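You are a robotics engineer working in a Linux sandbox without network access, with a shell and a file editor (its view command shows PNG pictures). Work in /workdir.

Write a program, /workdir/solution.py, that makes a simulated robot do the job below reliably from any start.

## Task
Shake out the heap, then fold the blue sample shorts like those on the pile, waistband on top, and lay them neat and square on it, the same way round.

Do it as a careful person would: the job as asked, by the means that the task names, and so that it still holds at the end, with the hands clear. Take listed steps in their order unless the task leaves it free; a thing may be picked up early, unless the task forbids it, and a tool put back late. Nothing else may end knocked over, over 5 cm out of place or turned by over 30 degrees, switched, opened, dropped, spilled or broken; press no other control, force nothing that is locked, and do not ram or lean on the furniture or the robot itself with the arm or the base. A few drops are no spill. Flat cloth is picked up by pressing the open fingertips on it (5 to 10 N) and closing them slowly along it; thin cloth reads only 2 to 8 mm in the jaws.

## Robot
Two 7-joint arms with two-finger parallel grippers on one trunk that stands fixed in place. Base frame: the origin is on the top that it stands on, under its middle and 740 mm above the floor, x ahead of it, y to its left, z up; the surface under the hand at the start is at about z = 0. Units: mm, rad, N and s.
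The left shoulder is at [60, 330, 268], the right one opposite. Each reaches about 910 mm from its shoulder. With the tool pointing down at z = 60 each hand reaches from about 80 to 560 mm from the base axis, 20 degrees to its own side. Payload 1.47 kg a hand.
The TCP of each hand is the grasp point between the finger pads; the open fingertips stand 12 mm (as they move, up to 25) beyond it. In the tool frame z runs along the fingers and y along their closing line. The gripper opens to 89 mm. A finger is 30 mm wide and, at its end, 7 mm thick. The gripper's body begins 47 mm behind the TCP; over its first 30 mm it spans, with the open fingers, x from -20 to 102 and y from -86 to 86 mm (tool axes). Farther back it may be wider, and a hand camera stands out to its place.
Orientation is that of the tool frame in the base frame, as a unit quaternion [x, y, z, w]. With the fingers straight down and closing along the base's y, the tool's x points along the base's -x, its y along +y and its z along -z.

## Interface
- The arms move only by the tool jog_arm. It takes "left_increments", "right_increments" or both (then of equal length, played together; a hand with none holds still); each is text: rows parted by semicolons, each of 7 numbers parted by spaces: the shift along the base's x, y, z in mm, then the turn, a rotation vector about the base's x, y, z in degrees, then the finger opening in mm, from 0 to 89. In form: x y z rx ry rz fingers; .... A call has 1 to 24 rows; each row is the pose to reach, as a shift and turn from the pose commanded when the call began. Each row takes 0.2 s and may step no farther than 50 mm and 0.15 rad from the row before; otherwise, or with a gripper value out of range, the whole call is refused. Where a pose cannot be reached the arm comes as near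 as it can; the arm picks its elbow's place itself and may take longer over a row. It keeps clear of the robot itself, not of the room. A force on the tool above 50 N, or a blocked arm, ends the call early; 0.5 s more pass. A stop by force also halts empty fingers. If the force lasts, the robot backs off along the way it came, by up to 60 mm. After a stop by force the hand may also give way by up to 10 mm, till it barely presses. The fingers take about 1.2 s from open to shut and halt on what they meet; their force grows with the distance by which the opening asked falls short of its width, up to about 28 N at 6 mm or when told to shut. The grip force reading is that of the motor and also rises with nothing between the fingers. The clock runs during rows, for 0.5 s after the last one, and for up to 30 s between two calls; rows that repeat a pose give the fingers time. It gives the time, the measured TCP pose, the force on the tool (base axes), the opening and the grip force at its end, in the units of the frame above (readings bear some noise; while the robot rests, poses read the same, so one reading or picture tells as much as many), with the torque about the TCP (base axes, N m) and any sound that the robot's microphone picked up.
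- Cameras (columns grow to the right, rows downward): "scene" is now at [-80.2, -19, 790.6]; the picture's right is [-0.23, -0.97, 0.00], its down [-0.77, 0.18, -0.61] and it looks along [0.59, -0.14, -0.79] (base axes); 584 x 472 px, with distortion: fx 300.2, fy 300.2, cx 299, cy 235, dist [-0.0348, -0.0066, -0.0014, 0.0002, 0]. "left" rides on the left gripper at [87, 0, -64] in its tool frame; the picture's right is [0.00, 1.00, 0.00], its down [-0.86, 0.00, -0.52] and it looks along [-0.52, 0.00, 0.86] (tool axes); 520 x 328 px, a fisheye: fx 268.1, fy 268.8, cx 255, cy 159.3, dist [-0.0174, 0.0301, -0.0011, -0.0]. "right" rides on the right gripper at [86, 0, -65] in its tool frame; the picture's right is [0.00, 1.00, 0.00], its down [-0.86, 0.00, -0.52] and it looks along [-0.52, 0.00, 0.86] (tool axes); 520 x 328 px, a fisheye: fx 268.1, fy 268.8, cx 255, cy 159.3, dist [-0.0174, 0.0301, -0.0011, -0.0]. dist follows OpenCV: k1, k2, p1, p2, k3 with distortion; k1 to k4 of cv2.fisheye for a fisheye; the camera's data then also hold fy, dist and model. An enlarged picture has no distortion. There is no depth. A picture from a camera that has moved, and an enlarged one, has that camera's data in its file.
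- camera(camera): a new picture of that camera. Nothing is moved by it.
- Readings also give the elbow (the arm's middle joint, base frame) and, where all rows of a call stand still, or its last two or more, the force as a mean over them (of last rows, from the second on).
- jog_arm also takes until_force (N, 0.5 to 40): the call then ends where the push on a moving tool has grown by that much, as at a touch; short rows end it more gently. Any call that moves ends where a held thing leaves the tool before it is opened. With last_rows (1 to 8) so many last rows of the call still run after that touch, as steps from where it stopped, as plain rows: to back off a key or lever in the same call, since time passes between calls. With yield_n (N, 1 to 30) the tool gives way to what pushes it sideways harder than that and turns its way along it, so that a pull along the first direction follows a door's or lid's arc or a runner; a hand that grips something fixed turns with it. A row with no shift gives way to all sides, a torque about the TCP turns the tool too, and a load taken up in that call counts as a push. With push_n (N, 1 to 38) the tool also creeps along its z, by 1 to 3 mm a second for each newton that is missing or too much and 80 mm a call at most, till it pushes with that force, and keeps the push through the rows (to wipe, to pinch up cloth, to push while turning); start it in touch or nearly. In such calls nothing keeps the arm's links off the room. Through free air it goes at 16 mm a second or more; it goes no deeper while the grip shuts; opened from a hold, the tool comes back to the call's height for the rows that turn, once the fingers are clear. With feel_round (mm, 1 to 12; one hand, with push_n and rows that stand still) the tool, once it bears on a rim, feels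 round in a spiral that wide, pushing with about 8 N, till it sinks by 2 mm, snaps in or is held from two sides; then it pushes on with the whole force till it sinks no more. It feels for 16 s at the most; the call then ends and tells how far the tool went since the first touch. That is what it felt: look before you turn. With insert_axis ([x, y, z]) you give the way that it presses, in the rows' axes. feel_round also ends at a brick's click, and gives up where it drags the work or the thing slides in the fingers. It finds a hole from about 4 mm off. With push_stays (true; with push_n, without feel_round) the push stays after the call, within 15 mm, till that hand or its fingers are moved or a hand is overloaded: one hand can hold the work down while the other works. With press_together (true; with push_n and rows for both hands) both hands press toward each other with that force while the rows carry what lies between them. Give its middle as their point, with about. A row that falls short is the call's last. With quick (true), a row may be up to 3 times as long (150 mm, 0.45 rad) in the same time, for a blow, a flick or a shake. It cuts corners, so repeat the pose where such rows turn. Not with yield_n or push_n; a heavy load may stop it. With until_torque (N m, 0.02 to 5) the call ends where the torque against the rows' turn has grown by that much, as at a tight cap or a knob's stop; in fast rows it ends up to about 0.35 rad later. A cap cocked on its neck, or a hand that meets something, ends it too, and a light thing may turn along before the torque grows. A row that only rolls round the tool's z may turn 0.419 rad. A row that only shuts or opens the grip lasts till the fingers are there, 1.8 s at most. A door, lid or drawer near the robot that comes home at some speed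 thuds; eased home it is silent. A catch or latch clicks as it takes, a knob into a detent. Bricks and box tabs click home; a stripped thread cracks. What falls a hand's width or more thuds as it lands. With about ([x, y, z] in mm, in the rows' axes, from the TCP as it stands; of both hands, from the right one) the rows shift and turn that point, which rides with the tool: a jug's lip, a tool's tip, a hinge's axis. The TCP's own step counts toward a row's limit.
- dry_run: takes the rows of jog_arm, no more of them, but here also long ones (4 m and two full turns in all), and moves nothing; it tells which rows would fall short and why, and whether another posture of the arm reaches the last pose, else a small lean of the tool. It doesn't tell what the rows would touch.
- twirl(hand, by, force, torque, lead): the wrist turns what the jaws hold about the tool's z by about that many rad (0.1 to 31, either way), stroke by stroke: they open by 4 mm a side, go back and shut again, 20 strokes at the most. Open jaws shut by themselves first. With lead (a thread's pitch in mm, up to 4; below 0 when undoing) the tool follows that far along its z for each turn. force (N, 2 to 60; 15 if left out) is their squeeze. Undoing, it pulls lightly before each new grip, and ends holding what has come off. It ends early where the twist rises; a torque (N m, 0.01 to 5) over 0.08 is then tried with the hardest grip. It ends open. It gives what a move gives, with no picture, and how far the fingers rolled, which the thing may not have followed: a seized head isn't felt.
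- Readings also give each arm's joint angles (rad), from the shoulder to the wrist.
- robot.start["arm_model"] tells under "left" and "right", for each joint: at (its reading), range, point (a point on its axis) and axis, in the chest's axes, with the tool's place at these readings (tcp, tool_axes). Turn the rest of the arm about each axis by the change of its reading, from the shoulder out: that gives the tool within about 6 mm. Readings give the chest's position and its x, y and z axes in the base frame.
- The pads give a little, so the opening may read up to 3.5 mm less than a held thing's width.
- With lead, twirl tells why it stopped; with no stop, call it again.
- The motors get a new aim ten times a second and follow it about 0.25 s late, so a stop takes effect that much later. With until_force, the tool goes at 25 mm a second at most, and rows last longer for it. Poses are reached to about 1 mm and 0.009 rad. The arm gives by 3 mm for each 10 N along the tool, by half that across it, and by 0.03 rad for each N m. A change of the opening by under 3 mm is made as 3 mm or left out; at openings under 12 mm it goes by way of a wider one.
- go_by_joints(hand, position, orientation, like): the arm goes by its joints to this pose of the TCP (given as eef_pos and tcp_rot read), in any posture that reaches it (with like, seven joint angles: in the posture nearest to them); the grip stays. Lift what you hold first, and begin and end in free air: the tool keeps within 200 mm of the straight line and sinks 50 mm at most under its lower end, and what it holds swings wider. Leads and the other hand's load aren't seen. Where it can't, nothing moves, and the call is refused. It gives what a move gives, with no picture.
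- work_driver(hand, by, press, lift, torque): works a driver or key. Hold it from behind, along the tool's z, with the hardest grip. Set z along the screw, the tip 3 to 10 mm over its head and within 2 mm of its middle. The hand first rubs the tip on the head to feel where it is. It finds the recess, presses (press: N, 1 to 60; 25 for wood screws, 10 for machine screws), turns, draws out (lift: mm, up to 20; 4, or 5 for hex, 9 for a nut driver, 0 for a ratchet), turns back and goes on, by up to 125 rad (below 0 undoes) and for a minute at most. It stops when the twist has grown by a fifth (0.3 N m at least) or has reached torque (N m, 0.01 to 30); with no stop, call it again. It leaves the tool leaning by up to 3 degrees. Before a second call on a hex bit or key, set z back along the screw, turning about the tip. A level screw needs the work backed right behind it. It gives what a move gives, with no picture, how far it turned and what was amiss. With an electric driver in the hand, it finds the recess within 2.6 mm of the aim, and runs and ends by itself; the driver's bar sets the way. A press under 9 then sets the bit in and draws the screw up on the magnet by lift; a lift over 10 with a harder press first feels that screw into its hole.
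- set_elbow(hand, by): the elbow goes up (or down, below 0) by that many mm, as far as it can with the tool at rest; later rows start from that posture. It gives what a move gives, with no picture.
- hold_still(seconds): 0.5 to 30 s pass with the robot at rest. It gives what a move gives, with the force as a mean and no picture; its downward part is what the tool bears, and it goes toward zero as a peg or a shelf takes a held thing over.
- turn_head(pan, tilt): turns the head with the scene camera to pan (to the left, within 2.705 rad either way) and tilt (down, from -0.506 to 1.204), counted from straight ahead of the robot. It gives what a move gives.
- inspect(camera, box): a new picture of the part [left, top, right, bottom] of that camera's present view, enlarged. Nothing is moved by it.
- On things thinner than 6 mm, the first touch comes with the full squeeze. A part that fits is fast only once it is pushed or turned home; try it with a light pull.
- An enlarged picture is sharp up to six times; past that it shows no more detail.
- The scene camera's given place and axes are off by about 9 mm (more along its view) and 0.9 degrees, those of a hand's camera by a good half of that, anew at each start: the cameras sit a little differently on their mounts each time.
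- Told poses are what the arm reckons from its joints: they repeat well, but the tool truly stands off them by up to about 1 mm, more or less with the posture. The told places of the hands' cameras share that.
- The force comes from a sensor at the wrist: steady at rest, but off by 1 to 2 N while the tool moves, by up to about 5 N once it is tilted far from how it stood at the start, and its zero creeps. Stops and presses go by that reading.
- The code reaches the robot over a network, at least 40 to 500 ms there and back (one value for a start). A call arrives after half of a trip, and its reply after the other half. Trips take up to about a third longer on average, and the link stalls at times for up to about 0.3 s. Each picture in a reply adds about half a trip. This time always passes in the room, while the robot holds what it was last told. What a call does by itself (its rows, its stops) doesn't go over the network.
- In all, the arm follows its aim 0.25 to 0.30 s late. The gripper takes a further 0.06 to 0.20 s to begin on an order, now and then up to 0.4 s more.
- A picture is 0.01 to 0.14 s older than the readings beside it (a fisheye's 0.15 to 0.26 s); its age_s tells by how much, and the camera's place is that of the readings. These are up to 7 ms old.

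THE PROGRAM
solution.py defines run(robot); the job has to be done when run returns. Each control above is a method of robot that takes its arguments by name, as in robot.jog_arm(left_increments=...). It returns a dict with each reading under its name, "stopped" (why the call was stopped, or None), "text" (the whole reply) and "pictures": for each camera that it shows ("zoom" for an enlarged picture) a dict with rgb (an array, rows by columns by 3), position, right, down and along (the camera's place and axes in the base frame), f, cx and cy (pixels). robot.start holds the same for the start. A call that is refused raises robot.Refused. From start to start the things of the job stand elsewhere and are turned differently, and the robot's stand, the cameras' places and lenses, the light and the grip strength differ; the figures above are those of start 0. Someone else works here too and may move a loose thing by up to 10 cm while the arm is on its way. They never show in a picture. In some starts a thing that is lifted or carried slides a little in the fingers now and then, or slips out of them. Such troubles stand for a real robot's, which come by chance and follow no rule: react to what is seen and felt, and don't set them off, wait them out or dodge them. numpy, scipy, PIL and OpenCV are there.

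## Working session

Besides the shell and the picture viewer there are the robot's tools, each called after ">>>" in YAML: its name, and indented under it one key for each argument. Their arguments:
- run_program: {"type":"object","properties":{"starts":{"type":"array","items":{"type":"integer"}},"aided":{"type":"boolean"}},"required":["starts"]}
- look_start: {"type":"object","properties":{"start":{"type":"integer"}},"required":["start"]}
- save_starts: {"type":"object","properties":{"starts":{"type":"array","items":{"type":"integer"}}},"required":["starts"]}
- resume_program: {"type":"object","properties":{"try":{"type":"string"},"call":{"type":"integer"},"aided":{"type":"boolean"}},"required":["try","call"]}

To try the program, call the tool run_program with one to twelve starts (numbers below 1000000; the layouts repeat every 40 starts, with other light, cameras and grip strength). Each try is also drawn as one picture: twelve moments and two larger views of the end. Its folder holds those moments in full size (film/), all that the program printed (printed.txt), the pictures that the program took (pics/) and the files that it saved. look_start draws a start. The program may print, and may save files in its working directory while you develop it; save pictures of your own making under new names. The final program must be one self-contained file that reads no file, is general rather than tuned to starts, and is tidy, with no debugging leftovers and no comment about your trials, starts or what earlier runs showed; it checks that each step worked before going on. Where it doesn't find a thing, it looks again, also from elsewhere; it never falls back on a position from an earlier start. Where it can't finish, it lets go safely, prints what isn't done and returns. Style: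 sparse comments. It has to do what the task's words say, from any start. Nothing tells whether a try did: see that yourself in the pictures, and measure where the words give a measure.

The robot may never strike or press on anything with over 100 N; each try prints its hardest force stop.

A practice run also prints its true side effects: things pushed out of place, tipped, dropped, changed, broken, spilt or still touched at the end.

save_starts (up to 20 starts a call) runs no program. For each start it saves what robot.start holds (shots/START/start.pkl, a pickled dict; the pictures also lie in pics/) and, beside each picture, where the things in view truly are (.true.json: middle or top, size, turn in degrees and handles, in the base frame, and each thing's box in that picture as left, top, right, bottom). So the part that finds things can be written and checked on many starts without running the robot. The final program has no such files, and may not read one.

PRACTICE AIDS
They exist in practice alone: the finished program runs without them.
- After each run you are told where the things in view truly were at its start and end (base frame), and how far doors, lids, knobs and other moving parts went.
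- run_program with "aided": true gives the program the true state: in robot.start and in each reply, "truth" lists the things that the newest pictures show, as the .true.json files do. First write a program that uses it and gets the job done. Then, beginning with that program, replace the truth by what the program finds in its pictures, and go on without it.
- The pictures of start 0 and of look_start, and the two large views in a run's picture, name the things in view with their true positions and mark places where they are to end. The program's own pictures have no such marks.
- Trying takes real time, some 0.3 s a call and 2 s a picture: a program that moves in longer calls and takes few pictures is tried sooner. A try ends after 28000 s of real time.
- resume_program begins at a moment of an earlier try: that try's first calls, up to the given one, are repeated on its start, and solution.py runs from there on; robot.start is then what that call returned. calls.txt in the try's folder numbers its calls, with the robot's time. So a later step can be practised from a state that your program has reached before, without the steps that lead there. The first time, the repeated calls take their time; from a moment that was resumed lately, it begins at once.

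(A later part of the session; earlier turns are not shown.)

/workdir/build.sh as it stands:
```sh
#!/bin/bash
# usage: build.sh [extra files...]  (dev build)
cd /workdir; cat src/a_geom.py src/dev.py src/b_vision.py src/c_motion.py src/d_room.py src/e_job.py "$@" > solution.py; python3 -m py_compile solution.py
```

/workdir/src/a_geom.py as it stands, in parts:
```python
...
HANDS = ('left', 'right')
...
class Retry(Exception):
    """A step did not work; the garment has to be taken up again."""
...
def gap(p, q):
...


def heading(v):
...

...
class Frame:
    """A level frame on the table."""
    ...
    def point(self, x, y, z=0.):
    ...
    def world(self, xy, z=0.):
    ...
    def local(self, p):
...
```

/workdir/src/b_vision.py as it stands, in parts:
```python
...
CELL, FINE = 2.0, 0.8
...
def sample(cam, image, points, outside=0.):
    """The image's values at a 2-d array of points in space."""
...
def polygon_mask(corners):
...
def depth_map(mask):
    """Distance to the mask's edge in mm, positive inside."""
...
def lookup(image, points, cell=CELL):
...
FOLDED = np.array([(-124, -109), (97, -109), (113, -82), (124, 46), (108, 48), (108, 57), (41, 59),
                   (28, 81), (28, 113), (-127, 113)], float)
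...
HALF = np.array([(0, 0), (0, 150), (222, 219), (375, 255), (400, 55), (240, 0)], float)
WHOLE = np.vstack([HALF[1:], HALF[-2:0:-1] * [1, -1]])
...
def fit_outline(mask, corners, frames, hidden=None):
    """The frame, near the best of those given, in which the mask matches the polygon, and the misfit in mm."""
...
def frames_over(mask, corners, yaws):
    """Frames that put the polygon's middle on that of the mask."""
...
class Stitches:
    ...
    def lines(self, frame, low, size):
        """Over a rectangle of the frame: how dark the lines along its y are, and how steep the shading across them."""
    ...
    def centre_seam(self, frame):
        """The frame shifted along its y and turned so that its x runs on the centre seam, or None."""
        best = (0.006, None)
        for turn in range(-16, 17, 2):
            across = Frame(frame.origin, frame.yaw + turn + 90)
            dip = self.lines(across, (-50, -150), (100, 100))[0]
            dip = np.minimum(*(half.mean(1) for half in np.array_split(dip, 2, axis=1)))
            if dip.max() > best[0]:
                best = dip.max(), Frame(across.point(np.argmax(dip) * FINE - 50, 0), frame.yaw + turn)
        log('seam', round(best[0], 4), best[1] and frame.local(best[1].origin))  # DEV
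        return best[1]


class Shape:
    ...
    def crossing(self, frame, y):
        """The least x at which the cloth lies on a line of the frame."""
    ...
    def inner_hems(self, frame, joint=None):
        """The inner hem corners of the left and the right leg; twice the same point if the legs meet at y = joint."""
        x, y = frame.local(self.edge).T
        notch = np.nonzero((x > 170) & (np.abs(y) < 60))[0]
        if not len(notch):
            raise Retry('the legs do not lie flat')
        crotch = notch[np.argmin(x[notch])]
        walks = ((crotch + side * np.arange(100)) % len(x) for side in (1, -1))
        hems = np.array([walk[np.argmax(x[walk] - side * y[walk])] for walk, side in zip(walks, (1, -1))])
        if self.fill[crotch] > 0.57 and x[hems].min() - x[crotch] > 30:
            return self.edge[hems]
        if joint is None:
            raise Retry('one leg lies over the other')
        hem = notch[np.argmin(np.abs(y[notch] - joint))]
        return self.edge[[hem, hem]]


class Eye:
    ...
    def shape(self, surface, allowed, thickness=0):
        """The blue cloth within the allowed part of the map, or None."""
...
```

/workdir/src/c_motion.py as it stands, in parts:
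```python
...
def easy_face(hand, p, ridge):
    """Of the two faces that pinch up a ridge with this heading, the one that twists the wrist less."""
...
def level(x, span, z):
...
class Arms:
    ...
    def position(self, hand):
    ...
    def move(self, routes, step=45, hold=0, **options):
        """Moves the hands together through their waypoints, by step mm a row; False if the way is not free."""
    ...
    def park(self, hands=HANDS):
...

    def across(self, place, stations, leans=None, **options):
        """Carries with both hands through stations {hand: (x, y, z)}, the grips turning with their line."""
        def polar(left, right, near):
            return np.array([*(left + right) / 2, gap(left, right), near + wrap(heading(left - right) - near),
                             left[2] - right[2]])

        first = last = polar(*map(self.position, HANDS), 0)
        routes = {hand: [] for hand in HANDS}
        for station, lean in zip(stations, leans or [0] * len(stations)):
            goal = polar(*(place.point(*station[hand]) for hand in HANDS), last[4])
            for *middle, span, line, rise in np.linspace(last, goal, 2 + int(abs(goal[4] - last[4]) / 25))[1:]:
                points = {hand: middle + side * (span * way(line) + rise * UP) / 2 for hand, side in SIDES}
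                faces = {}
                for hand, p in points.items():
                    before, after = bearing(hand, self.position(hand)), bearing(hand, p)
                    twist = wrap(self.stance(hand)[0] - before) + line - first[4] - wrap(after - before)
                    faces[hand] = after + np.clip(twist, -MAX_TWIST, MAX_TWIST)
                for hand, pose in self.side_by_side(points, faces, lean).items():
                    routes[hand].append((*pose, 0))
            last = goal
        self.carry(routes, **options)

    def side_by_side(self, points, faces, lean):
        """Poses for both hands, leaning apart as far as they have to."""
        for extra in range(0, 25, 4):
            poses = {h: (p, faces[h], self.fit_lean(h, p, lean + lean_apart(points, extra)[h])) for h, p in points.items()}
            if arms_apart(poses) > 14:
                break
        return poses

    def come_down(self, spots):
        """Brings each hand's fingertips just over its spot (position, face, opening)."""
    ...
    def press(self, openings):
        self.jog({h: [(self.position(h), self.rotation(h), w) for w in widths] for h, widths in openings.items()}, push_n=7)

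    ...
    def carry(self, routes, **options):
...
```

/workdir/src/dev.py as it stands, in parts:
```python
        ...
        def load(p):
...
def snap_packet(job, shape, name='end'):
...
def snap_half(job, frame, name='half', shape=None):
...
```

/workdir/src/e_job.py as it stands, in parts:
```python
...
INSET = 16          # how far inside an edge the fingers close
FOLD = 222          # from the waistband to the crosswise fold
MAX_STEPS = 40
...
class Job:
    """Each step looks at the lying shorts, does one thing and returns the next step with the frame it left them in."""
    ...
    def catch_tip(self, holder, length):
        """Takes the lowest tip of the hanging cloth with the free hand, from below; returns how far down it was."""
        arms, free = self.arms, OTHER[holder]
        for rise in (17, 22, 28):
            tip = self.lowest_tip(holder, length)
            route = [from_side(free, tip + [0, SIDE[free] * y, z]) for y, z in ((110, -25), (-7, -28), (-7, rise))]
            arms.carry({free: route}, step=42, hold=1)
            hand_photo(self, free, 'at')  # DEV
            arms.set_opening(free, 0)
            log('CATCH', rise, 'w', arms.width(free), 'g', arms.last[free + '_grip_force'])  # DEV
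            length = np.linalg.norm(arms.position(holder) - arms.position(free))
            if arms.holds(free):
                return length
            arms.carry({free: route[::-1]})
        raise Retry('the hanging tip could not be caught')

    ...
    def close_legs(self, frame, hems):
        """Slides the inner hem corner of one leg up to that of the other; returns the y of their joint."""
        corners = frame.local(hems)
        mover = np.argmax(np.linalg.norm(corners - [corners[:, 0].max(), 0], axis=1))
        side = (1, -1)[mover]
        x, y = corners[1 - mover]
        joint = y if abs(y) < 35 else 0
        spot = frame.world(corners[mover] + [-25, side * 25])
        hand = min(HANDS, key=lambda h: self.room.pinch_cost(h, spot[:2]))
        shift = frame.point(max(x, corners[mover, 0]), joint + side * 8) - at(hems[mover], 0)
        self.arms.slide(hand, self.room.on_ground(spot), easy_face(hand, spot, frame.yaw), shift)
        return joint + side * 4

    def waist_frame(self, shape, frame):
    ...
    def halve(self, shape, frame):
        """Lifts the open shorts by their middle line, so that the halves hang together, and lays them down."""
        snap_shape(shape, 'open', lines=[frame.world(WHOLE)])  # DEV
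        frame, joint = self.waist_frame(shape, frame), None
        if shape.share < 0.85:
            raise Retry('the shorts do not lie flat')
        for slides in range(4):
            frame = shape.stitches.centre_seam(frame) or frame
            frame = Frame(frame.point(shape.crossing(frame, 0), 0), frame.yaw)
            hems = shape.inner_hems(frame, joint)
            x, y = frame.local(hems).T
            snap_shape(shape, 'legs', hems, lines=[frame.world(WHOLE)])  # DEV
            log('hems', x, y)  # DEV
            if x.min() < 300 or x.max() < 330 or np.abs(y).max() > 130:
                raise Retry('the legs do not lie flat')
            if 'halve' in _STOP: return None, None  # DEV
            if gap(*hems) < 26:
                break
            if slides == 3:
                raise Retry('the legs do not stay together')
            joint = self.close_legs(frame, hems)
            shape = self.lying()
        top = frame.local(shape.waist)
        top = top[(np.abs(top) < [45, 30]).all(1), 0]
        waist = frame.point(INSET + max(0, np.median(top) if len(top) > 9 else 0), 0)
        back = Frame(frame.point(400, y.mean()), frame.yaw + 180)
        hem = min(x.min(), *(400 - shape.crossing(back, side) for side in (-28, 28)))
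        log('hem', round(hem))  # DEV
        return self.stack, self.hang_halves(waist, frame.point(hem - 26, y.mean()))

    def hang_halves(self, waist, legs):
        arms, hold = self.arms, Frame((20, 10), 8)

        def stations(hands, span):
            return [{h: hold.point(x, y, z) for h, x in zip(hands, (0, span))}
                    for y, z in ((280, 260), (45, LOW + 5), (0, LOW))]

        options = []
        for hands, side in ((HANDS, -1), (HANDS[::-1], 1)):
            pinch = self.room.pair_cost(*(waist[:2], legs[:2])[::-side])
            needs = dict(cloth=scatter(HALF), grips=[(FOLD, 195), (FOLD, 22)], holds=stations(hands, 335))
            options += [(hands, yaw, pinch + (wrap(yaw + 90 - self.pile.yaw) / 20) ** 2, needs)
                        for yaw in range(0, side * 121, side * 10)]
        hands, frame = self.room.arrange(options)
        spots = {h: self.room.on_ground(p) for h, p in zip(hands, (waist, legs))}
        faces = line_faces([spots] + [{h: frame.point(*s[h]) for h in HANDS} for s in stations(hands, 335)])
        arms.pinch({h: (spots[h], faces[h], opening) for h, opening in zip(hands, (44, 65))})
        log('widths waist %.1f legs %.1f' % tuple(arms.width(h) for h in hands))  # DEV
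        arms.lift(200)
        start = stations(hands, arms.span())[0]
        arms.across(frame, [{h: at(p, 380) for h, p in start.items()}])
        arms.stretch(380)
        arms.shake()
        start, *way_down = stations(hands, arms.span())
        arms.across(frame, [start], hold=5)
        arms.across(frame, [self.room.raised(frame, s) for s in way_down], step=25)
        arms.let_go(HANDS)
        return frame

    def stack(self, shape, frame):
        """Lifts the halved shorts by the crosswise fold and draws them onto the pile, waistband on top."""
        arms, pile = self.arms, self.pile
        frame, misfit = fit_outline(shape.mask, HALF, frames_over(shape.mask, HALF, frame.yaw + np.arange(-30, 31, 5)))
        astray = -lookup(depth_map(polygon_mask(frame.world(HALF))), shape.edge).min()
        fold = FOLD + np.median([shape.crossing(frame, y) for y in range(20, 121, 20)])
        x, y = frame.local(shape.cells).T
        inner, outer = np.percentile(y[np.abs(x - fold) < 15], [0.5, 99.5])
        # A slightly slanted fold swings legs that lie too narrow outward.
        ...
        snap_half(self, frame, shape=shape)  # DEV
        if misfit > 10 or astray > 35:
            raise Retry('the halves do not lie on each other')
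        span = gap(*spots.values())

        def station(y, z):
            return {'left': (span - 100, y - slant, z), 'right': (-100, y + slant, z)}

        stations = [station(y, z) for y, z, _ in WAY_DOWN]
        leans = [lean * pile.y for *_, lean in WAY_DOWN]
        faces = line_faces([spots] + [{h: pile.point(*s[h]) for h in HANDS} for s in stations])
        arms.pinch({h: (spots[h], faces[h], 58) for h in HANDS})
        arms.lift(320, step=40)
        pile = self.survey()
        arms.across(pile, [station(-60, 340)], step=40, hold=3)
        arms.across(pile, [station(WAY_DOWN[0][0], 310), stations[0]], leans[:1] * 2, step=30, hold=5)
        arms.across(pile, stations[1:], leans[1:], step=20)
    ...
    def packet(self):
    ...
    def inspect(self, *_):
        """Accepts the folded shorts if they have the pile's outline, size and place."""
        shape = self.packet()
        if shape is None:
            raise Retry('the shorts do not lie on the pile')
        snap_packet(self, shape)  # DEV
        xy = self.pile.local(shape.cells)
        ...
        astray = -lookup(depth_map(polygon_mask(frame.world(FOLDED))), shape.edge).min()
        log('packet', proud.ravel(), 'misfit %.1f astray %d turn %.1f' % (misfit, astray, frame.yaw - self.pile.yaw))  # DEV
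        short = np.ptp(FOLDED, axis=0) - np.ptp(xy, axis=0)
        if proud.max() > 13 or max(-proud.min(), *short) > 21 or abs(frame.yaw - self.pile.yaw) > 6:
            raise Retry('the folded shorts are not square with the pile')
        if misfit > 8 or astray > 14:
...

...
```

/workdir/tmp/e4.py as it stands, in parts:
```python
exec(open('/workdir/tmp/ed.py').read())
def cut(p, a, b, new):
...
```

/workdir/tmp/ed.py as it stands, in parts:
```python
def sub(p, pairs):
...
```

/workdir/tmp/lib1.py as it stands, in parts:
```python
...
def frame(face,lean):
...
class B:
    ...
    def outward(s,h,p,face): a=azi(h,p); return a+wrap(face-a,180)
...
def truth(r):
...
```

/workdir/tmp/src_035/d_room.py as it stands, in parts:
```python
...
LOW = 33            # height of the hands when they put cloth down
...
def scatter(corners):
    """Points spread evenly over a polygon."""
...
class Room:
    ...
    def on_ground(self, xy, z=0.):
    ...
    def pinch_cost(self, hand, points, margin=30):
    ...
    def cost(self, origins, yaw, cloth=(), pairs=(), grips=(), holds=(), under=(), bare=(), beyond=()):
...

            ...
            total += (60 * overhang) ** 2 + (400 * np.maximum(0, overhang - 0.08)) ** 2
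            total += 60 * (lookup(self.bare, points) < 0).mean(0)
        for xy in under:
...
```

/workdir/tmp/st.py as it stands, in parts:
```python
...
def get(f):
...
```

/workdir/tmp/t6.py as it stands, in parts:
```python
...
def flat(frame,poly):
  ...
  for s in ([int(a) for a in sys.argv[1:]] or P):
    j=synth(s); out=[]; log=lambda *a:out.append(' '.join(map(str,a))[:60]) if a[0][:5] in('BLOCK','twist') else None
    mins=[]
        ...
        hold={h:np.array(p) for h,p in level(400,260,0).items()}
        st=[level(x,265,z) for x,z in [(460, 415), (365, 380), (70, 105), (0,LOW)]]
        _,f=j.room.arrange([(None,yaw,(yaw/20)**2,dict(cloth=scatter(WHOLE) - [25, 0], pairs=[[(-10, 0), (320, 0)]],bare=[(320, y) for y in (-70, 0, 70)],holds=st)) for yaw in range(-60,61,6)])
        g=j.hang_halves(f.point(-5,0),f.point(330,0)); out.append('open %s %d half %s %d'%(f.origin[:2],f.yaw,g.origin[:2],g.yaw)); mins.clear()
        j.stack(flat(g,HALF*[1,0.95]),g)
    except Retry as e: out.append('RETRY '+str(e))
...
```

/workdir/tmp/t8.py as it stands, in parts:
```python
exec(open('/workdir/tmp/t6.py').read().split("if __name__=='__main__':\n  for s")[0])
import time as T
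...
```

View /workdir/tmp/a.jpg

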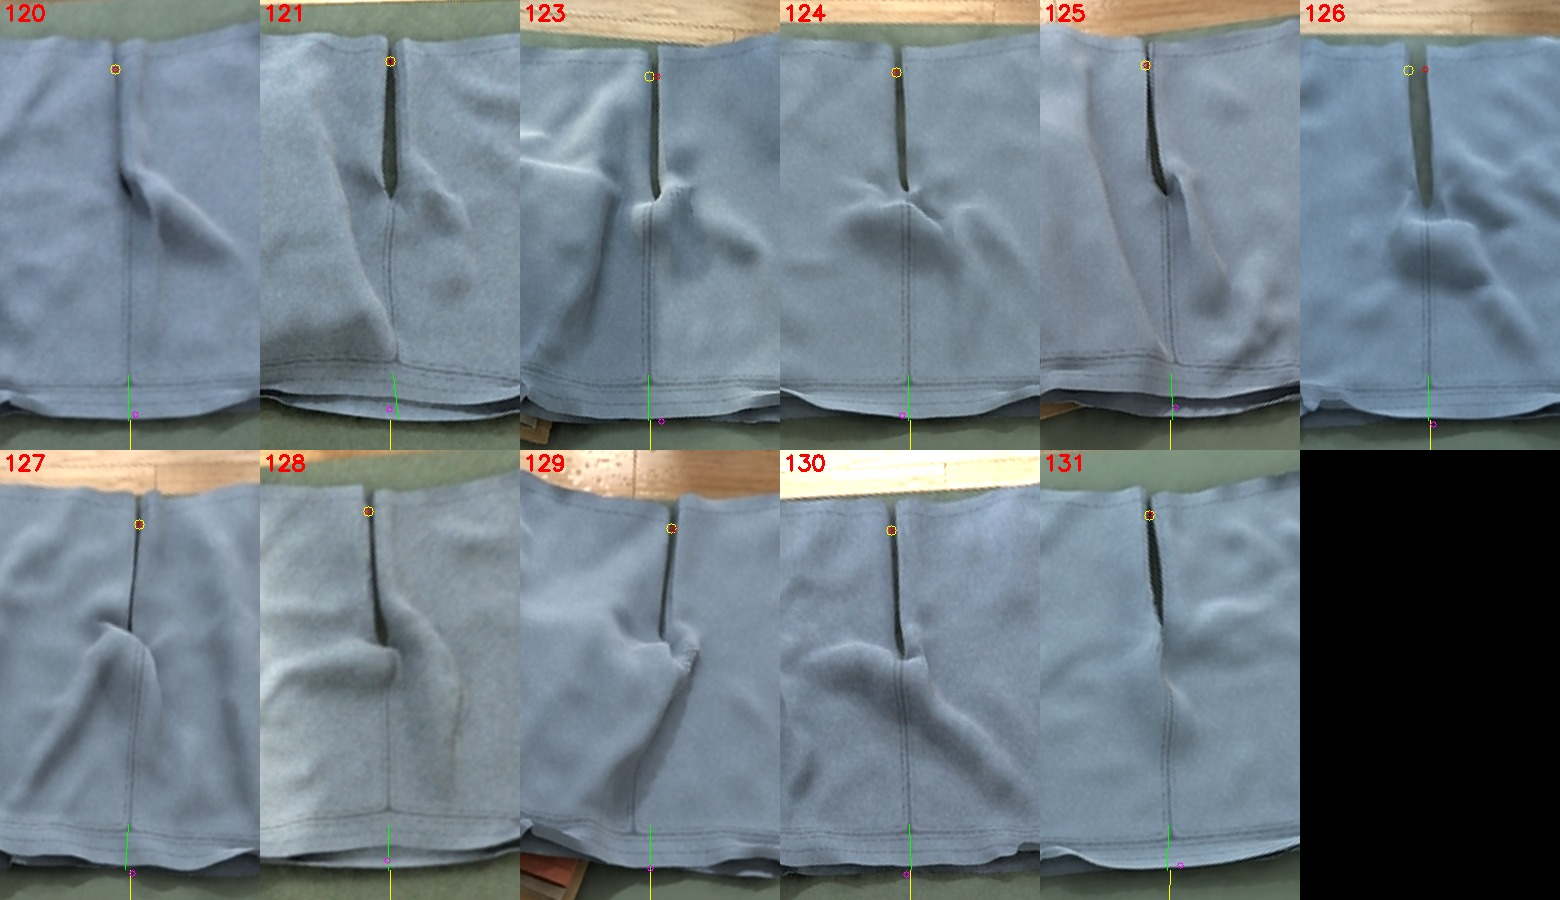

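```bash
cd /workdir && cat > tmp/sm.py <<'EOF'
exec(open('/workdir/tmp/st.py').read().split("if __name__")[0])
import re
log=lambda *a:None
def num(f): return int(f.split('/')[-1][1:].split('_')[0])
def seam(self, frame, x0, x1, parts):
    best = (0, None); sec=[]
    for turn in range(-16, 17, 2):
        across = Frame(frame.origin, frame.yaw + turn + 90)
        dip = self.lines(across, (-50, -x1), (100, x1-x0))[0]
        dip = parts(np.array([half.mean(1) for half in np.array_split(dip, 4, axis=1)]))
        if dip.max() > best[0]:
            best = dip.max(), Frame(across.point(np.argmax(dip) * FINE - 50, 0), frame.yaw + turn)
    return '%.4f %3d %3d'%(best[0],frame.local(best[1].point(40,0))[1],best[1].yaw-frame.yaw)
for d in sorted(glob.glob('/workdir/runs/'+sys.argv[1])):
  for f in sorted(glob.glob(d+'/v*_open.pkl'),key=num)[:1]:
    a=get(f); C=np.array(a.truth['own_corners'])[:,:2]; l,r=C[2:]
    fr=Frame((l+r)/2,heading(l-r)-90)
    if fr.local(C[0])[0]<0: fr=Frame(fr.origin,fr.yaw+180)
    if a.share<0.85: continue
    print(d[-12:],'%.2f'%a.share,' | '.join([seam(a.stitches,fr,50,150,lambda p:np.minimum(p[:2].mean(0),p[2:].mean(0))),seam(a.stitches,fr,45,105,lambda p:np.minimum(p[:2].mean(0),p[2:].mean(0))),seam(a.stitches,fr,45,145,lambda p:np.sort(p,0)[1:3].mean(0)),seam(a.stitches,fr,45,145,lambda p:np.sqrt(p).mean(0)**2)]))
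EOF
python3 tmp/sm.py '03[346]*'
```

```text
/033_start12 0.99 0.0239 -22  12 | 0.0251 -21  10 | 0.0379 -22  12 | 0.0313 -22  12
/033_start14 1.00 0.0393   5  -2 | 0.0500   6  -4 | 0.0452   5  -2 | 0.0443   5  -2
s/033_start3 0.95 0.0500   9   0 | 0.0428   9   0 | 0.0500   9   0 | 0.0478   9   0
/034_start44 0.92 0.0500   3   0 | 0.0500   2   0 | 0.0500   3   0 | 0.0500   3   0
/034_start50 0.96 0.0500   3   0 | 0.0500   1   2 | 0.0500   3   0 | 0.0483   3   0
/034_start54 0.94 0.0212   6  -4 | 0.0436   5   0 | 0.0337   6  -2 | 0.0272   5   0
/034_start62 0.94 0.0433   2   2 | 0.0500   2   2 | 0.0500   2   2 | 0.0491   2   2
036_start120 0.99 0.0496   3   0 | 0.0500   3   0 | 0.0500   3   0 | 0.0500   3   0
036_start121 0.99 0.0296   1   2 | 0.0251  -5  10 | 0.0486   2   2 | 0.0315   1   2
036_start123 0.95 0.0500  14  -2 | 0.0500  12   0 | 0.0500  14  -2 | 0.0499  14  -2
036_start124 1.00 0.0425   1   0 | 0.0500   1   0 | 0.0500   1   0 | 0.0436   0   2
036_start125 0.90 0.0370   5  -2 | 0.0500   6  -4 | 0.0484   2   0 | 0.0430   5  -2
036_start126 1.01 0.0500  12   0 | 0.0500  13  -2 | 0.0500  11   0 | 0.0500  12   0
036_start127 0.94 0.0495   1  -2 | 0.0500   0  -2 | 0.0500   1  -2 | 0.0500   1  -2
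036_start128 1.04 0.0500  -3  -2 | 0.0500  -2  -4 | 0.0500  -3  -2 | 0.0494  -3  -2
036_start129 0.93 0.0049  30 -16 | 0.0298  20  -2 | 0.0183  17   2 | 0.0117  16   4
036_start130 0.97 0.0500  -2   0 | 0.0500   0  -2 | 0.0500  -2   0 | 0.0500  -2   0
036_start131 1.03 0.0500   7  -2 | 0.0500   7  -2 | 0.0500   7  -2 | 0.0500   7  -2
```

```bash
cd /workdir && cat > tmp/hf.py <<'EOF'
exec(open('/workdir/tmp/st.py').read().split("if __name__")[0])
log=lambda *a:None
def num(f): return int(f.split('/')[-1][1:].split('_')[0])
ims=[]
for d in sorted(glob.glob('/workdir/runs/'+sys.argv[1])):
  for f in sorted(glob.glob(d+'/v*_half.pkl'),key=num):
    a=get(f); fr=Frame(*pickle.load(open(f,'rb'))['frame']); fr,mis=fit_outline(a.mask,HALF,[fr])
    if mis>10: continue
    xs=np.arange(25,201,25); ac=Frame(fr.origin,fr.yaw+90); ys=[a.crossing(ac,-x) for x in xs]; k,b=np.polyfit(xs,ys,1)
    g=Frame(fr.point(0,b),fr.yaw+np.degrees(k)); top=[a.crossing(g,y) for y in range(20,121,20)]; g=Frame(g.point(np.median(top),0),g.yaw)
    x,y=g.local(a.cells).T; C=g.local(a.truth['own_corners'])
    print(d[-12:],'mis %.1f'%mis,'edge',np.array(ys),'turn %.1f'%np.degrees(k),'top',np.array(top)-np.median(top),'at fold',np.percentile(y[np.abs(x-218)<15],[0.5,99.5]),'ymax %d'%np.percentile(y,99.9),'true',*C)
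    G=np.stack(np.mgrid[430:-30:-1.,280:-40:-1.],-1); im=sample(a.cam,a.cam['rgb'],g.world(G,10))[...,::-1]; im=np.clip(im*150/np.percentile(im,70),0,255).astype(np.uint8).copy()
    px=lambda p:(int(280-p[1]),int(430-p[0]))
    cv2.polylines(im,[np.array([px(q) for q in HALF])],True,(255,255,0),1)
    for q in g.local(a.edge): cv2.circle(im,px(q),0,(255,255,255),-1)
    for q in C: cv2.circle(im,px(q),3,(0,0,255),-1)
    cv2.putText(im,d[-12:-9]+' '+d.split('t')[-1],(3,20),0,0.7,(0,0,255),2); ims.append(im)
ims+=[ims[0]*0]*(-len(ims)%5)
cv2.imwrite('/workdir/tmp/a.jpg',np.vstack([np.hstack(ims[i:i+5]) for i in range(0,len(ims),5)]),[1,92])
EOF
python3 tmp/hf.py '036*' | sed 's/\. */ /g; s/  */ /g'
```

```text
036_start120 mis 5 5 edge [-1 2 0 0 0 -1 -1 0 ] turn -0 3 top [-0 -2 -0 2 4 0 ] at fold [ 1 228 ] ymax 243 true [386 237 ] [387 213 ] [ 5 137 ] [ 9 143 ]
036_start123 mis 6 2 edge [-1 0 1 1 1 1 2 2 ] turn 0 8 top [-10 -8 -4 4 10 14 ] at fold [ 5 217 ] ymax 236 true [387 221 ] [381 226 ] [ 12 136 ] [ 37 120 ]
036_start124 mis 6 1 edge [ 0 -2 -5 -5 -4 -3 -2 0 ] turn 0 2 top [-1 -1 0 3 3 0 ] at fold [ 6 230 ] ymax 248 true [384 236 ] [385 236 ] [ 0 135 ] [ 19 144 ]
036_start125 mis 9 0 edge [-23 -19 -14 -8 -4 -1 2 3 ] turn 9 0 top [-4 -2 0 -0 2 4 ] at fold [ -3 216 ] ymax 219 true [388 200 ] [393 184 ] [ 11 147 ] [ 13 160 ]
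036_start126 mis 5 4 edge [-3 -2 1 1 2 -1 -1 0 ] turn 0 6 top [-2 -2 0 -0 0 2 ] at fold [ 2 220 ] ymax 238 true [385 223 ] [391 215 ] [ 3 145 ] [ 10 126 ]
036_start128 mis 5 0 edge [-7 -8 -6 -3 0 0 2 1 ] turn 3 5 top [ 0 -0 -2 -0 2 6 ] at fold [ -1 216 ] ymax 229 true [389 220 ] [390 215 ] [ 15 156 ] [ 11 140 ]
036_start129 mis 6 8 edge [-22 -16 -14 -9 -5 -3 -1 0 ] turn 7 3 top [-2 -1 -1 3 1 2 ] at fold [ -2 217 ] ymax 223 true [395 208 ] [389 206 ] [ 8 128 ] [ 14 160 ]
036_start130 mis 5 3 edge [ 2 2 -5 -5 -3 -1 -2 -1 ] turn -0 7 top [ 8 2 0 -0 -2 -2 ] at fold [ 5 230 ] ymax 244 true [399 219 ] [372 242 ] [ -0 129 ] [ 14 151 ]
036_start131 mis 5 6 edge [-7 -4 -3 -1 2 6 9 15 ] turn 6 8 top [-6 -5 -2 2 5 9 ] at fold [ 6 197 ] ymax 212 true [403 207 ] [396 204 ] [ 23 149 ] [ 34 146 ]
```

View /workdir/tmp/a.jpg

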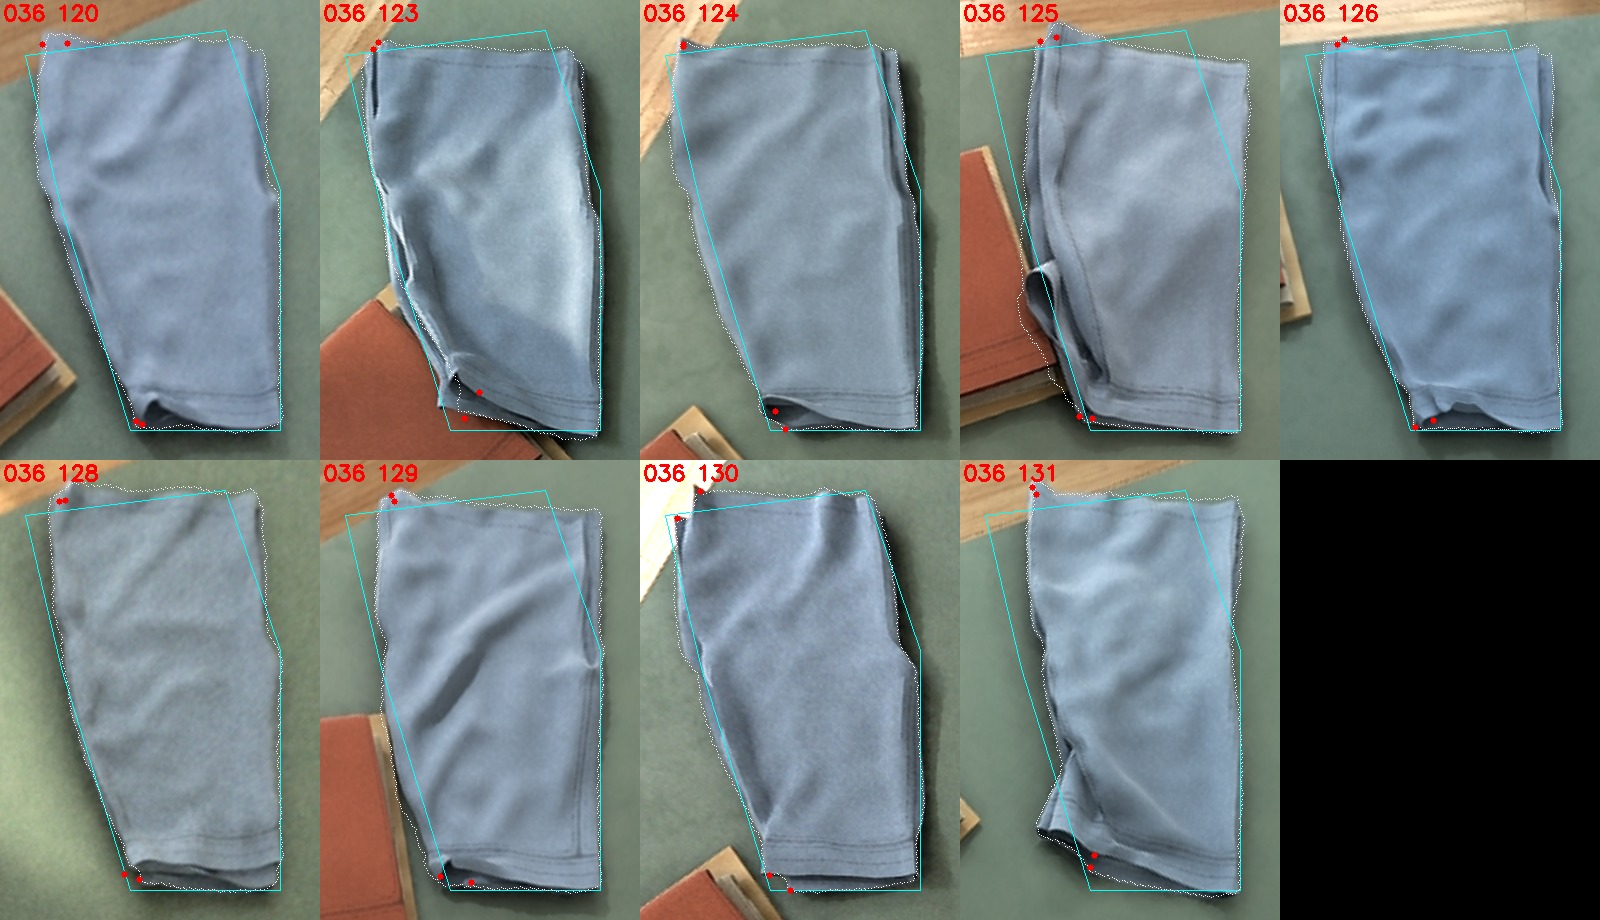

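```bash
cd /workdir && cp -r src tmp/src_036 && cat > tmp/e5.py <<'EOF'
exec(open('/workdir/tmp/ed.py').read())
def cut(p, a, b, new):
    s=open(p).read(); i=s.index(a); j=s.index(b,i); open(p,'w').write(s[:i]+new+s[j:])
sub('src/b_vision.py',[('best = (0.006, None)','best = (0.012, None)'),
('''(-50, -150), (100, 100))[0]
            dip = np.minimum(*(half.mean(1) for half in np.array_split(dip, 2, axis=1)))''','''(-50, -145), (100, 100))[0]
            dip = np.median([part.mean(1) for part in np.array_split(dip, 4, axis=1)], 0)'''),
('twice the same point if the legs meet at y = joint."""','twice the same point if the legs meet at the joint."""'),
('''        hem = notch[np.argmin(np.abs(y[notch] - joint))]
''','''        hem = notch[np.argmin(np.abs(y[notch] - frame.local(joint)[1]))]
''')])
sub('src/c_motion.py',[('push_n=7)','push_n=8.5)'),
('''            for *middle, span, line, rise in np.linspace(last, goal, 2 + int(abs(goal[4] - last[4]) / 25))[1:]:''',
'''            parts = 1 + int(max(abs(goal[4] - last[4]) / 25, np.linalg.norm((goal - last)[:3]) / (3 * step)))
            for *middle, span, line, rise in np.linspace(last, goal, parts + 1)[1:]:'''),
('def across(self, place, stations, leans=None, **options):','def across(self, place, stations, leans=None, step=45, hold=0):'),
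('''            last = goal
        self.carry(routes, **options)''','''            last = goal
        self.carry(routes, step=step, hold=hold)'''),
('for extra in range(0, 25, 4):','for extra in range(0, 33, 4):'),
])
sub('src/d_room.py',[('total += 60 * (lookup(self.bare','total += 160 * (lookup(self.bare')])
sub('src/e_job.py',[('FOLD = 222 ','FOLD = 216 '),('for rise in (17, 22, 28):','for rise in (24, 31, 38):'),('((110, -25), (-7, -28), (-7, rise))','((110, -25), (-10, -28), (-10, rise))'),
('returns the y of their joint.','returns their joint.'),('        return joint + side * 4\n','        return frame.point(x, joint + side * 4)\n'),
('frame.point(INSET + max(0, np.median(top)','frame.point(20 + max(0, np.median(top)'),('zip(hands, (44, 65))','zip(hands, (58, 65))'),
])
cut('src/e_job.py','''    def stack(self''','''        stations = [station(y, z)''','''    def half_frame(self, shape, frame):
        """The frame of the halved shorts, with its x along their folded edge."""
        frame, misfit = fit_outline(shape.mask, HALF, frames_over(shape.mask, HALF, frame.yaw + np.arange(-30, 31, 5)))
        astray = -lookup(depth_map(polygon_mask(frame.world(HALF))), shape.edge).min()
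        log('half misfit %.1f astray %d' % (misfit, astray))  # DEV
        snap_half(self, frame, shape=shape)  # DEV
        if misfit > 10 or astray > 42:
            raise Retry('the halves do not lie on each other')
        xs = np.arange(25, 201, 25)
        slope, offset = np.polyfit(xs, [shape.crossing(Frame(frame.origin, frame.yaw + 90), -x) for x in xs], 1)
        frame = Frame(frame.point(0, offset), frame.yaw + np.degrees(slope))
        return Frame(frame.point(np.median([shape.crossing(frame, y) for y in range(20, 121, 20)]), 0), frame.yaw)

    def stack(self, shape, frame):
        """Lifts the halved shorts by the crosswise fold and draws them onto the pile, waistband on top."""
        arms, pile = self.arms, self.pile
        frame = self.half_frame(shape, frame)
        x, y = frame.local(shape.cells).T
        outer, widest = np.percentile(y[np.abs(x - FOLD) < 15], 99.5), np.percentile(y, 99.9)
        # A slightly slanted fold swings legs that lie too narrow outward.
        slant = np.clip((262 - widest) / 3.6, 0, 10)
        log('half width %d widest %d slant %.1f' % (outer, widest, slant))  # DEV
        if outer < 200 or widest < 215:
            raise Retry('the halves lie too narrow')
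        spots = {'left': self.room.on_ground(frame.point(FOLD + slant, max(outer - 25, 188))),
                 'right': self.room.on_ground(frame.point(FOLD - slant, 22))}
        span = gap(*spots.values())

        def station(y, z):
            return {'left': (span - 103, y - slant, z), 'right': (-103, y + slant, z)}

''')
sub('src/e_job.py',[('''        if proud.max() > 13 or max(-proud.min(), *short) > 21 or''','''        if proud.max() > 13 or proud.min() < -22 or proud.sum(0).min() < -23 or'''),('''        short = np.ptp(FOLDED, axis=0) - np.ptp(xy, axis=0)
''','')])
sub('tmp/t6.py',[("j.stack(flat(g,HALF*[1,0.95]),g)","j.stack(flat(g,HALF*[1,0.93]),g)"),
("st=[level(x,265,z) for x,z in [(460, 415), (365, 380), (70, 105), (0,LOW)]]","st=[level(x,265,z) for x,z in [(470, 420), (470,290),(290,290), (70, 105), (0,LOW)]]"),
("holds=st))","holds=st,beyond=[(410, y) for y in (-150, 0, 150)]))"),
("g=j.hang_halves(f.point(-5,0),f.point(330,0));","ov=lambda fr,poly:' %d%%'%(100*(lookup(j.room.bare,fr.world(scatter(poly)))<0).mean()); g=j.hang_halves(f.point(-5,0),f.point(330,0)); out.append(ov(f,WHOLE-[25,0])+ov(g,HALF));"),
("if a[0][:5] in('BLOCK','twist')","if a[0][:5] in('BLOCK',)")])
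EOF
python3 tmp/e5.py && ./build.sh && (python3 tmp/t6.py 0 1 2 3 4 5 7 9 11 12 14 15 16 19 22 27 29 34 35 39 > tmp/o1.txt & python3 tmp/t6.py 101 105 109 111 116 119 127 129 130 134 139 201 205 211 216 219 227 229 234 239 > tmp/o2.txt; wait; cat tmp/o1.txt tmp/o2.txt)
```

```text
0  4% 0% | open [ 325. -215.] 36 half [ 325. -305.] 20 min 20 lean [29. 27.]
1  0% 0% | open [ 325. -215.] 36 half [ 280. -260.] 10 min 20 lean [31. 25.]
2  2% 0% | open [190. -50.] 0 half [160.  25.] -60 min 37 lean [27. 25.]
3  22% 1% | open [190. -50.] 0 half [160. -65.] -50 min 31 lean [27. 25.]
4  3% 0% | open [190. -50.] 0 half [160.  25.] -60 min 37 lean [27. 25.]
5  12% 0% | open [ 325. -215.] 36 half [ 280. -260.] 10 min 42 lean [25. 25.]
7  9% 0% | open [190. -50.] 0 half [160.  25.] -60 min 37 lean [27. 25.]
9  7% 0% | open [ 310. -200.] 36 half [ 235. -200.] 0 min 45 lean [27. 25.]
11  0% 0% | open [ 310. -200.] 36 half [ 325. -305.] 20 min 16 lean [38. 38.]
12  0% 0% | open [ 325. -230.] 42 half [ 280. -260.] 10 min 24 lean [30. 25.]
14  0% 0% | open [ 295. -185.] 36 half [ 280. -260.] 10 min 19 lean [36. 25.]
15  16% 1% | open [190. -50.] 0 half [160. -50.] -50 min 34 lean [27. 25.]
16  1% 0% | open [ 310. -200.] 36 half [ 325. -305.] 20 min 11 lean [36. 37.]
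19  18% 0% | open [ 310. -200.] 36 half [ 280. -260.] 10 min 60 lean [27. 25.]
22  23% 3% | open [190. -50.] 0 half [160. -65.] -50 min 31 lean [27. 25.]
27  0% 0% | open [ 310. -200.] 36 half [ 280. -260.] 10 min 14 lean [39. 32.]
29  1% 0% | open [ 340. -260.] 42 half [ 280. -260.] 10 min 19 lean [27. 25.]
34  0% 0% | open [ 310. -200.] 36 half [ 280. -260.] 10 min 23 lean [32. 25.]
35  19% 1% | open [190. -50.] 0 half [160. -65.] -50 min 31 lean [27. 25.]
39  11% 0% | open [ 340. -260.] 42 half [ 325. -305.] 20 min 60 lean [27. 25.]
101  18% 0% | open [ 280. -125.] 42 half [ 370. -245.] 30 min 20 lean [31. 25.]
105  23% 0% | open [ 310. -155.] 42 half [ 385. -260.] 30 min 42 lean [25. 25.]
109 BLOCKED arms -3 {'left': (array([609., 212., 300.]), np.floa |  23% 0% | open [ 280. -125.] 42 half [ 280. -170.] 0 min 40 lean [27. 25.]
111  15% 0% | open [ 280. -125.] 42 half [ 370. -245.] 30 min 16 lean [38. 38.]
116  16% 0% | open [ 280. -125.] 42 half [ 370. -245.] 30 min 11 lean [36. 38.]
119  26% 0% | open [ 310. -155.] 42 half [ 325. -230.] 10 min 60 lean [27. 25.]
127  10% 0% | open [ 280. -125.] 42 half [ 370. -245.] 30 min 15 lean [39. 32.]
129  17% 0% | open [ 295. -140.] 42 half [ 370. -245.] 30 min 19 lean [27. 25.]
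130  17% 0% | open [ 310. -155.] 42 half [ 310. -215.] 10 min 42 lean [27. 25.]
134  11% 0% | open [ 280. -125.] 42 half [ 310. -215.] 10 min 22 lean [32. 25.]
139  27% 0% | open [ 310. -155.] 42 half [ 355. -260.] 20 min 60 lean [27. 25.]
201  7% 0% | open [ 295. -185.] 36 half [ 325. -305.] 20 min 20 lean [31. 25.]
205  18% 0% | open [ 295. -185.] 36 half [ 280. -260.] 10 min 42 lean [25. 25.]
211  3% 0% | open [ 295. -185.] 36 half [ 325. -305.] 20 min 16 lean [38. 38.]
216  3% 0% | open [ 295. -185.] 36 half [ 325. -305.] 20 min 11 lean [36. 37.]
219  19% 0% | open [ 310. -200.] 36 half [ 280. -260.] 10 min 60 lean [27. 25.]
227  0% 0% | open [ 310. -215.] 42 half [ 280. -260.] 10 min 14 lean [39. 32.]
229  9% 0% | open [ 310. -215.] 42 half [ 280. -260.] 10 min 19 lean [27. 25.]
234  3% 0% | open [ 295. -185.] 36 half [ 280. -260.] 10 min 23 lean [32. 25.]
239  18% 0% | open [ 325. -215.] 42 half [ 325. -305.] 20 min 60 lean [27. 25.]
```

```bash
cd /workdir && python3 tmp/t8.py 3 22 35 7 5 19 39| cut -c1-200; grep -H "^lay\|^table" runs/036_start12[1359]/log.txt | cut -c15-
```

```text
3 arrange 10 [{' [ 250. -170.    0.] 0.0 | lay (380, 240.0, 420) [ 250. -170.    0.] 0.0 | 
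    | arrange 0 Non [ 370. -110.    0.] 0.0 | arrange 39 [{' [190. -95.   0.] 0.0 | lay (430, 150.0, 420) [190. -95.   0.] 0.0 apart 86 lean 22 ry -440 6.5s
22 arrange 10 [{' [ 250. -170.    0.] 0.0 | lay (380, 240.0, 420) [ 250. -170.    0.] 0.0 | 
    | arrange 0 Non [370. -95.   0.] 0.0 | arrange 44 [{' [190. -95.   0.] 0.0 | lay (430, 150.0, 420) [190. -95.   0.] 0.0 apart 86 lean 22 ry -440 6.7s
35 arrange 10 [{' [ 235. -170.    0.] 6.0 | lay (440, 240.0, 420) [ 235. -170.    0.] 6.0 | 
    | arrange 0 Non [370. -80.   0.] 0.0 | arrange 39 [{' [190. -80.   0.] 0.0 | lay (430, 150.0, 420) [190. -80.   0.] 0.0 apart 86 lean 20 ry -440 6.6s
7 arrange 10 [{' [ 235. -170.    0.] 6.0 | lay (440, 240.0, 420) [ 235. -170.    0.] 6.0 | 
    | arrange 0 Non [370. -80.   0.] 0.0 | arrange 23 [{' [190. -95.   0.] 0.0 | lay (430, 150.0, 420) [190. -95.   0.] 0.0 apart 86 lean 20 ry -440 6.6s
5 arrange 55 [{' [ 295. -170.    0.] 12.0 | lay (500, 240.0, 420) [ 295. -170.    0.] 12.0 | 
    | arrange 1 Non [460. -95.   0.] 10.0 | arrange 56 [{' [ 340. -260.    0.] 42.0 | lay (470, 149.99933633186515, 420) [ 340. -260.    0.] 42.0 apart 86 lean 45 ry -440 6.5s
19 arrange 55 [{' [ 295. -170.    0.] 12.0 | lay (500, 240.0, 420) [ 295. -170.    0.] 12.0 | 
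    | arrange 1 Non [460. -95.   0.] 10.0 | arrange 58 [{' [ 325. -245.    0.] 42.0 | lay (470, 149.99933633186515, 420) [ 325. -245.    0.] 42.0 apart 86 lean 45 ry -440 6.6s
39 arrange 58 [{' [ 295. -170.    0.] 12.0 | lay (500, 240.0, 420) [ 295. -170.    0.] 12.0 | 
    | arrange 1 Non [ 460. -110.    0.] 10.0 | arrange 60 [{' [ 340. -260.    0.] 42.0 | lay (470, 149.99933633186515, 420) [ 340. -260.    0.] 42.0 apart 86 lean 45 ry -440 6.8s
121/log.txt:table [ 846. -122.    0.] 135.0 791.9595949289335 pile [231. 145.   0.] 149.32920689235266 1.4901268038756632
121/log.txt:lay (380, 219.6, 420) [280.  -5.   0.] 42.0
121/log.txt:lay (470, 138.42294788076146, 420) [ 265. -110.    0.] 42.0
123/log.txt:table [ 562. -388.    0.] 90.0 762.0 pile [303. 152.   0.] 81.25489635924426 2.0460196592074014
123/log.txt:lay (440, 237.80004730865804, 420) [ 235. -155.    0.] 6.0
123/log.txt:lay (470, 125.50776868385478, 420) [190. -95.   0.] 6.0
125/log.txt:table [ 846. -124.    0.] 135.0 790.5453813665604 pile [287.  97.   0.] 144.5702783111777 1.4302500539969978
125/log.txt:lay (380, 221.7000056382498, 420) [295. -20.   0.] 42.0
125/log.txt:lay (430, 133.05076098993194, 420) [ 340. -140.    0.] 42.0
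129/log.txt:table [ 844. -122.    0.] 135.0 793.8546411025134 pile [254. 118.   0.] 114.73056442570794 1.6031465683778128
129/log.txt:lay (440, 231.15013519355767, 420) [265. -20.   0.] 30.0
129/log.txt:lay (430, 126.90581152965375, 420) [295. -95.   0.] 42.0
```

```bash
cd /workdir && cat > tmp/x6.py <<'EOF'
_LIMIT[0] = 270
_inspect = Job.inspect
def inspect(self, *a):
    r = _inspect(self, *a)
    arms, pile = self.arms, self.pile
    if arms.last['clock'] > 290: return r
    for spots in ([(-95, 85), (-45, 90), (0, 85)], [(-90, -80), (0, -85), (70, -85)]):
        hand = min(HANDS, key=lambda h: self.room.pinch_cost(h, pile.point(*spots[1])[:2]))
        face = easy_face(hand, pile.point(*spots[1]), pile.yaw)
        arms.come_down({hand: (pile.point(*spots[0], 70), face, 0)})
        for s in spots:
            arms.move({hand: [(pile.point(*s, z), None, None, 0) for z in (95, 68)]})
            arms.press({hand: [0] * 5})
            log('PAT', s, arms.position(hand)[2])
            arms.move({hand: [(pile.point(*s, 95), None, None, 0)]})
        arms.park([hand])
        snap_packet(self, self.packet(), 'pat')
    return r
Job.inspect = inspect
EOF
./build.sh tmp/x6.py
```

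```text
(no output)
```

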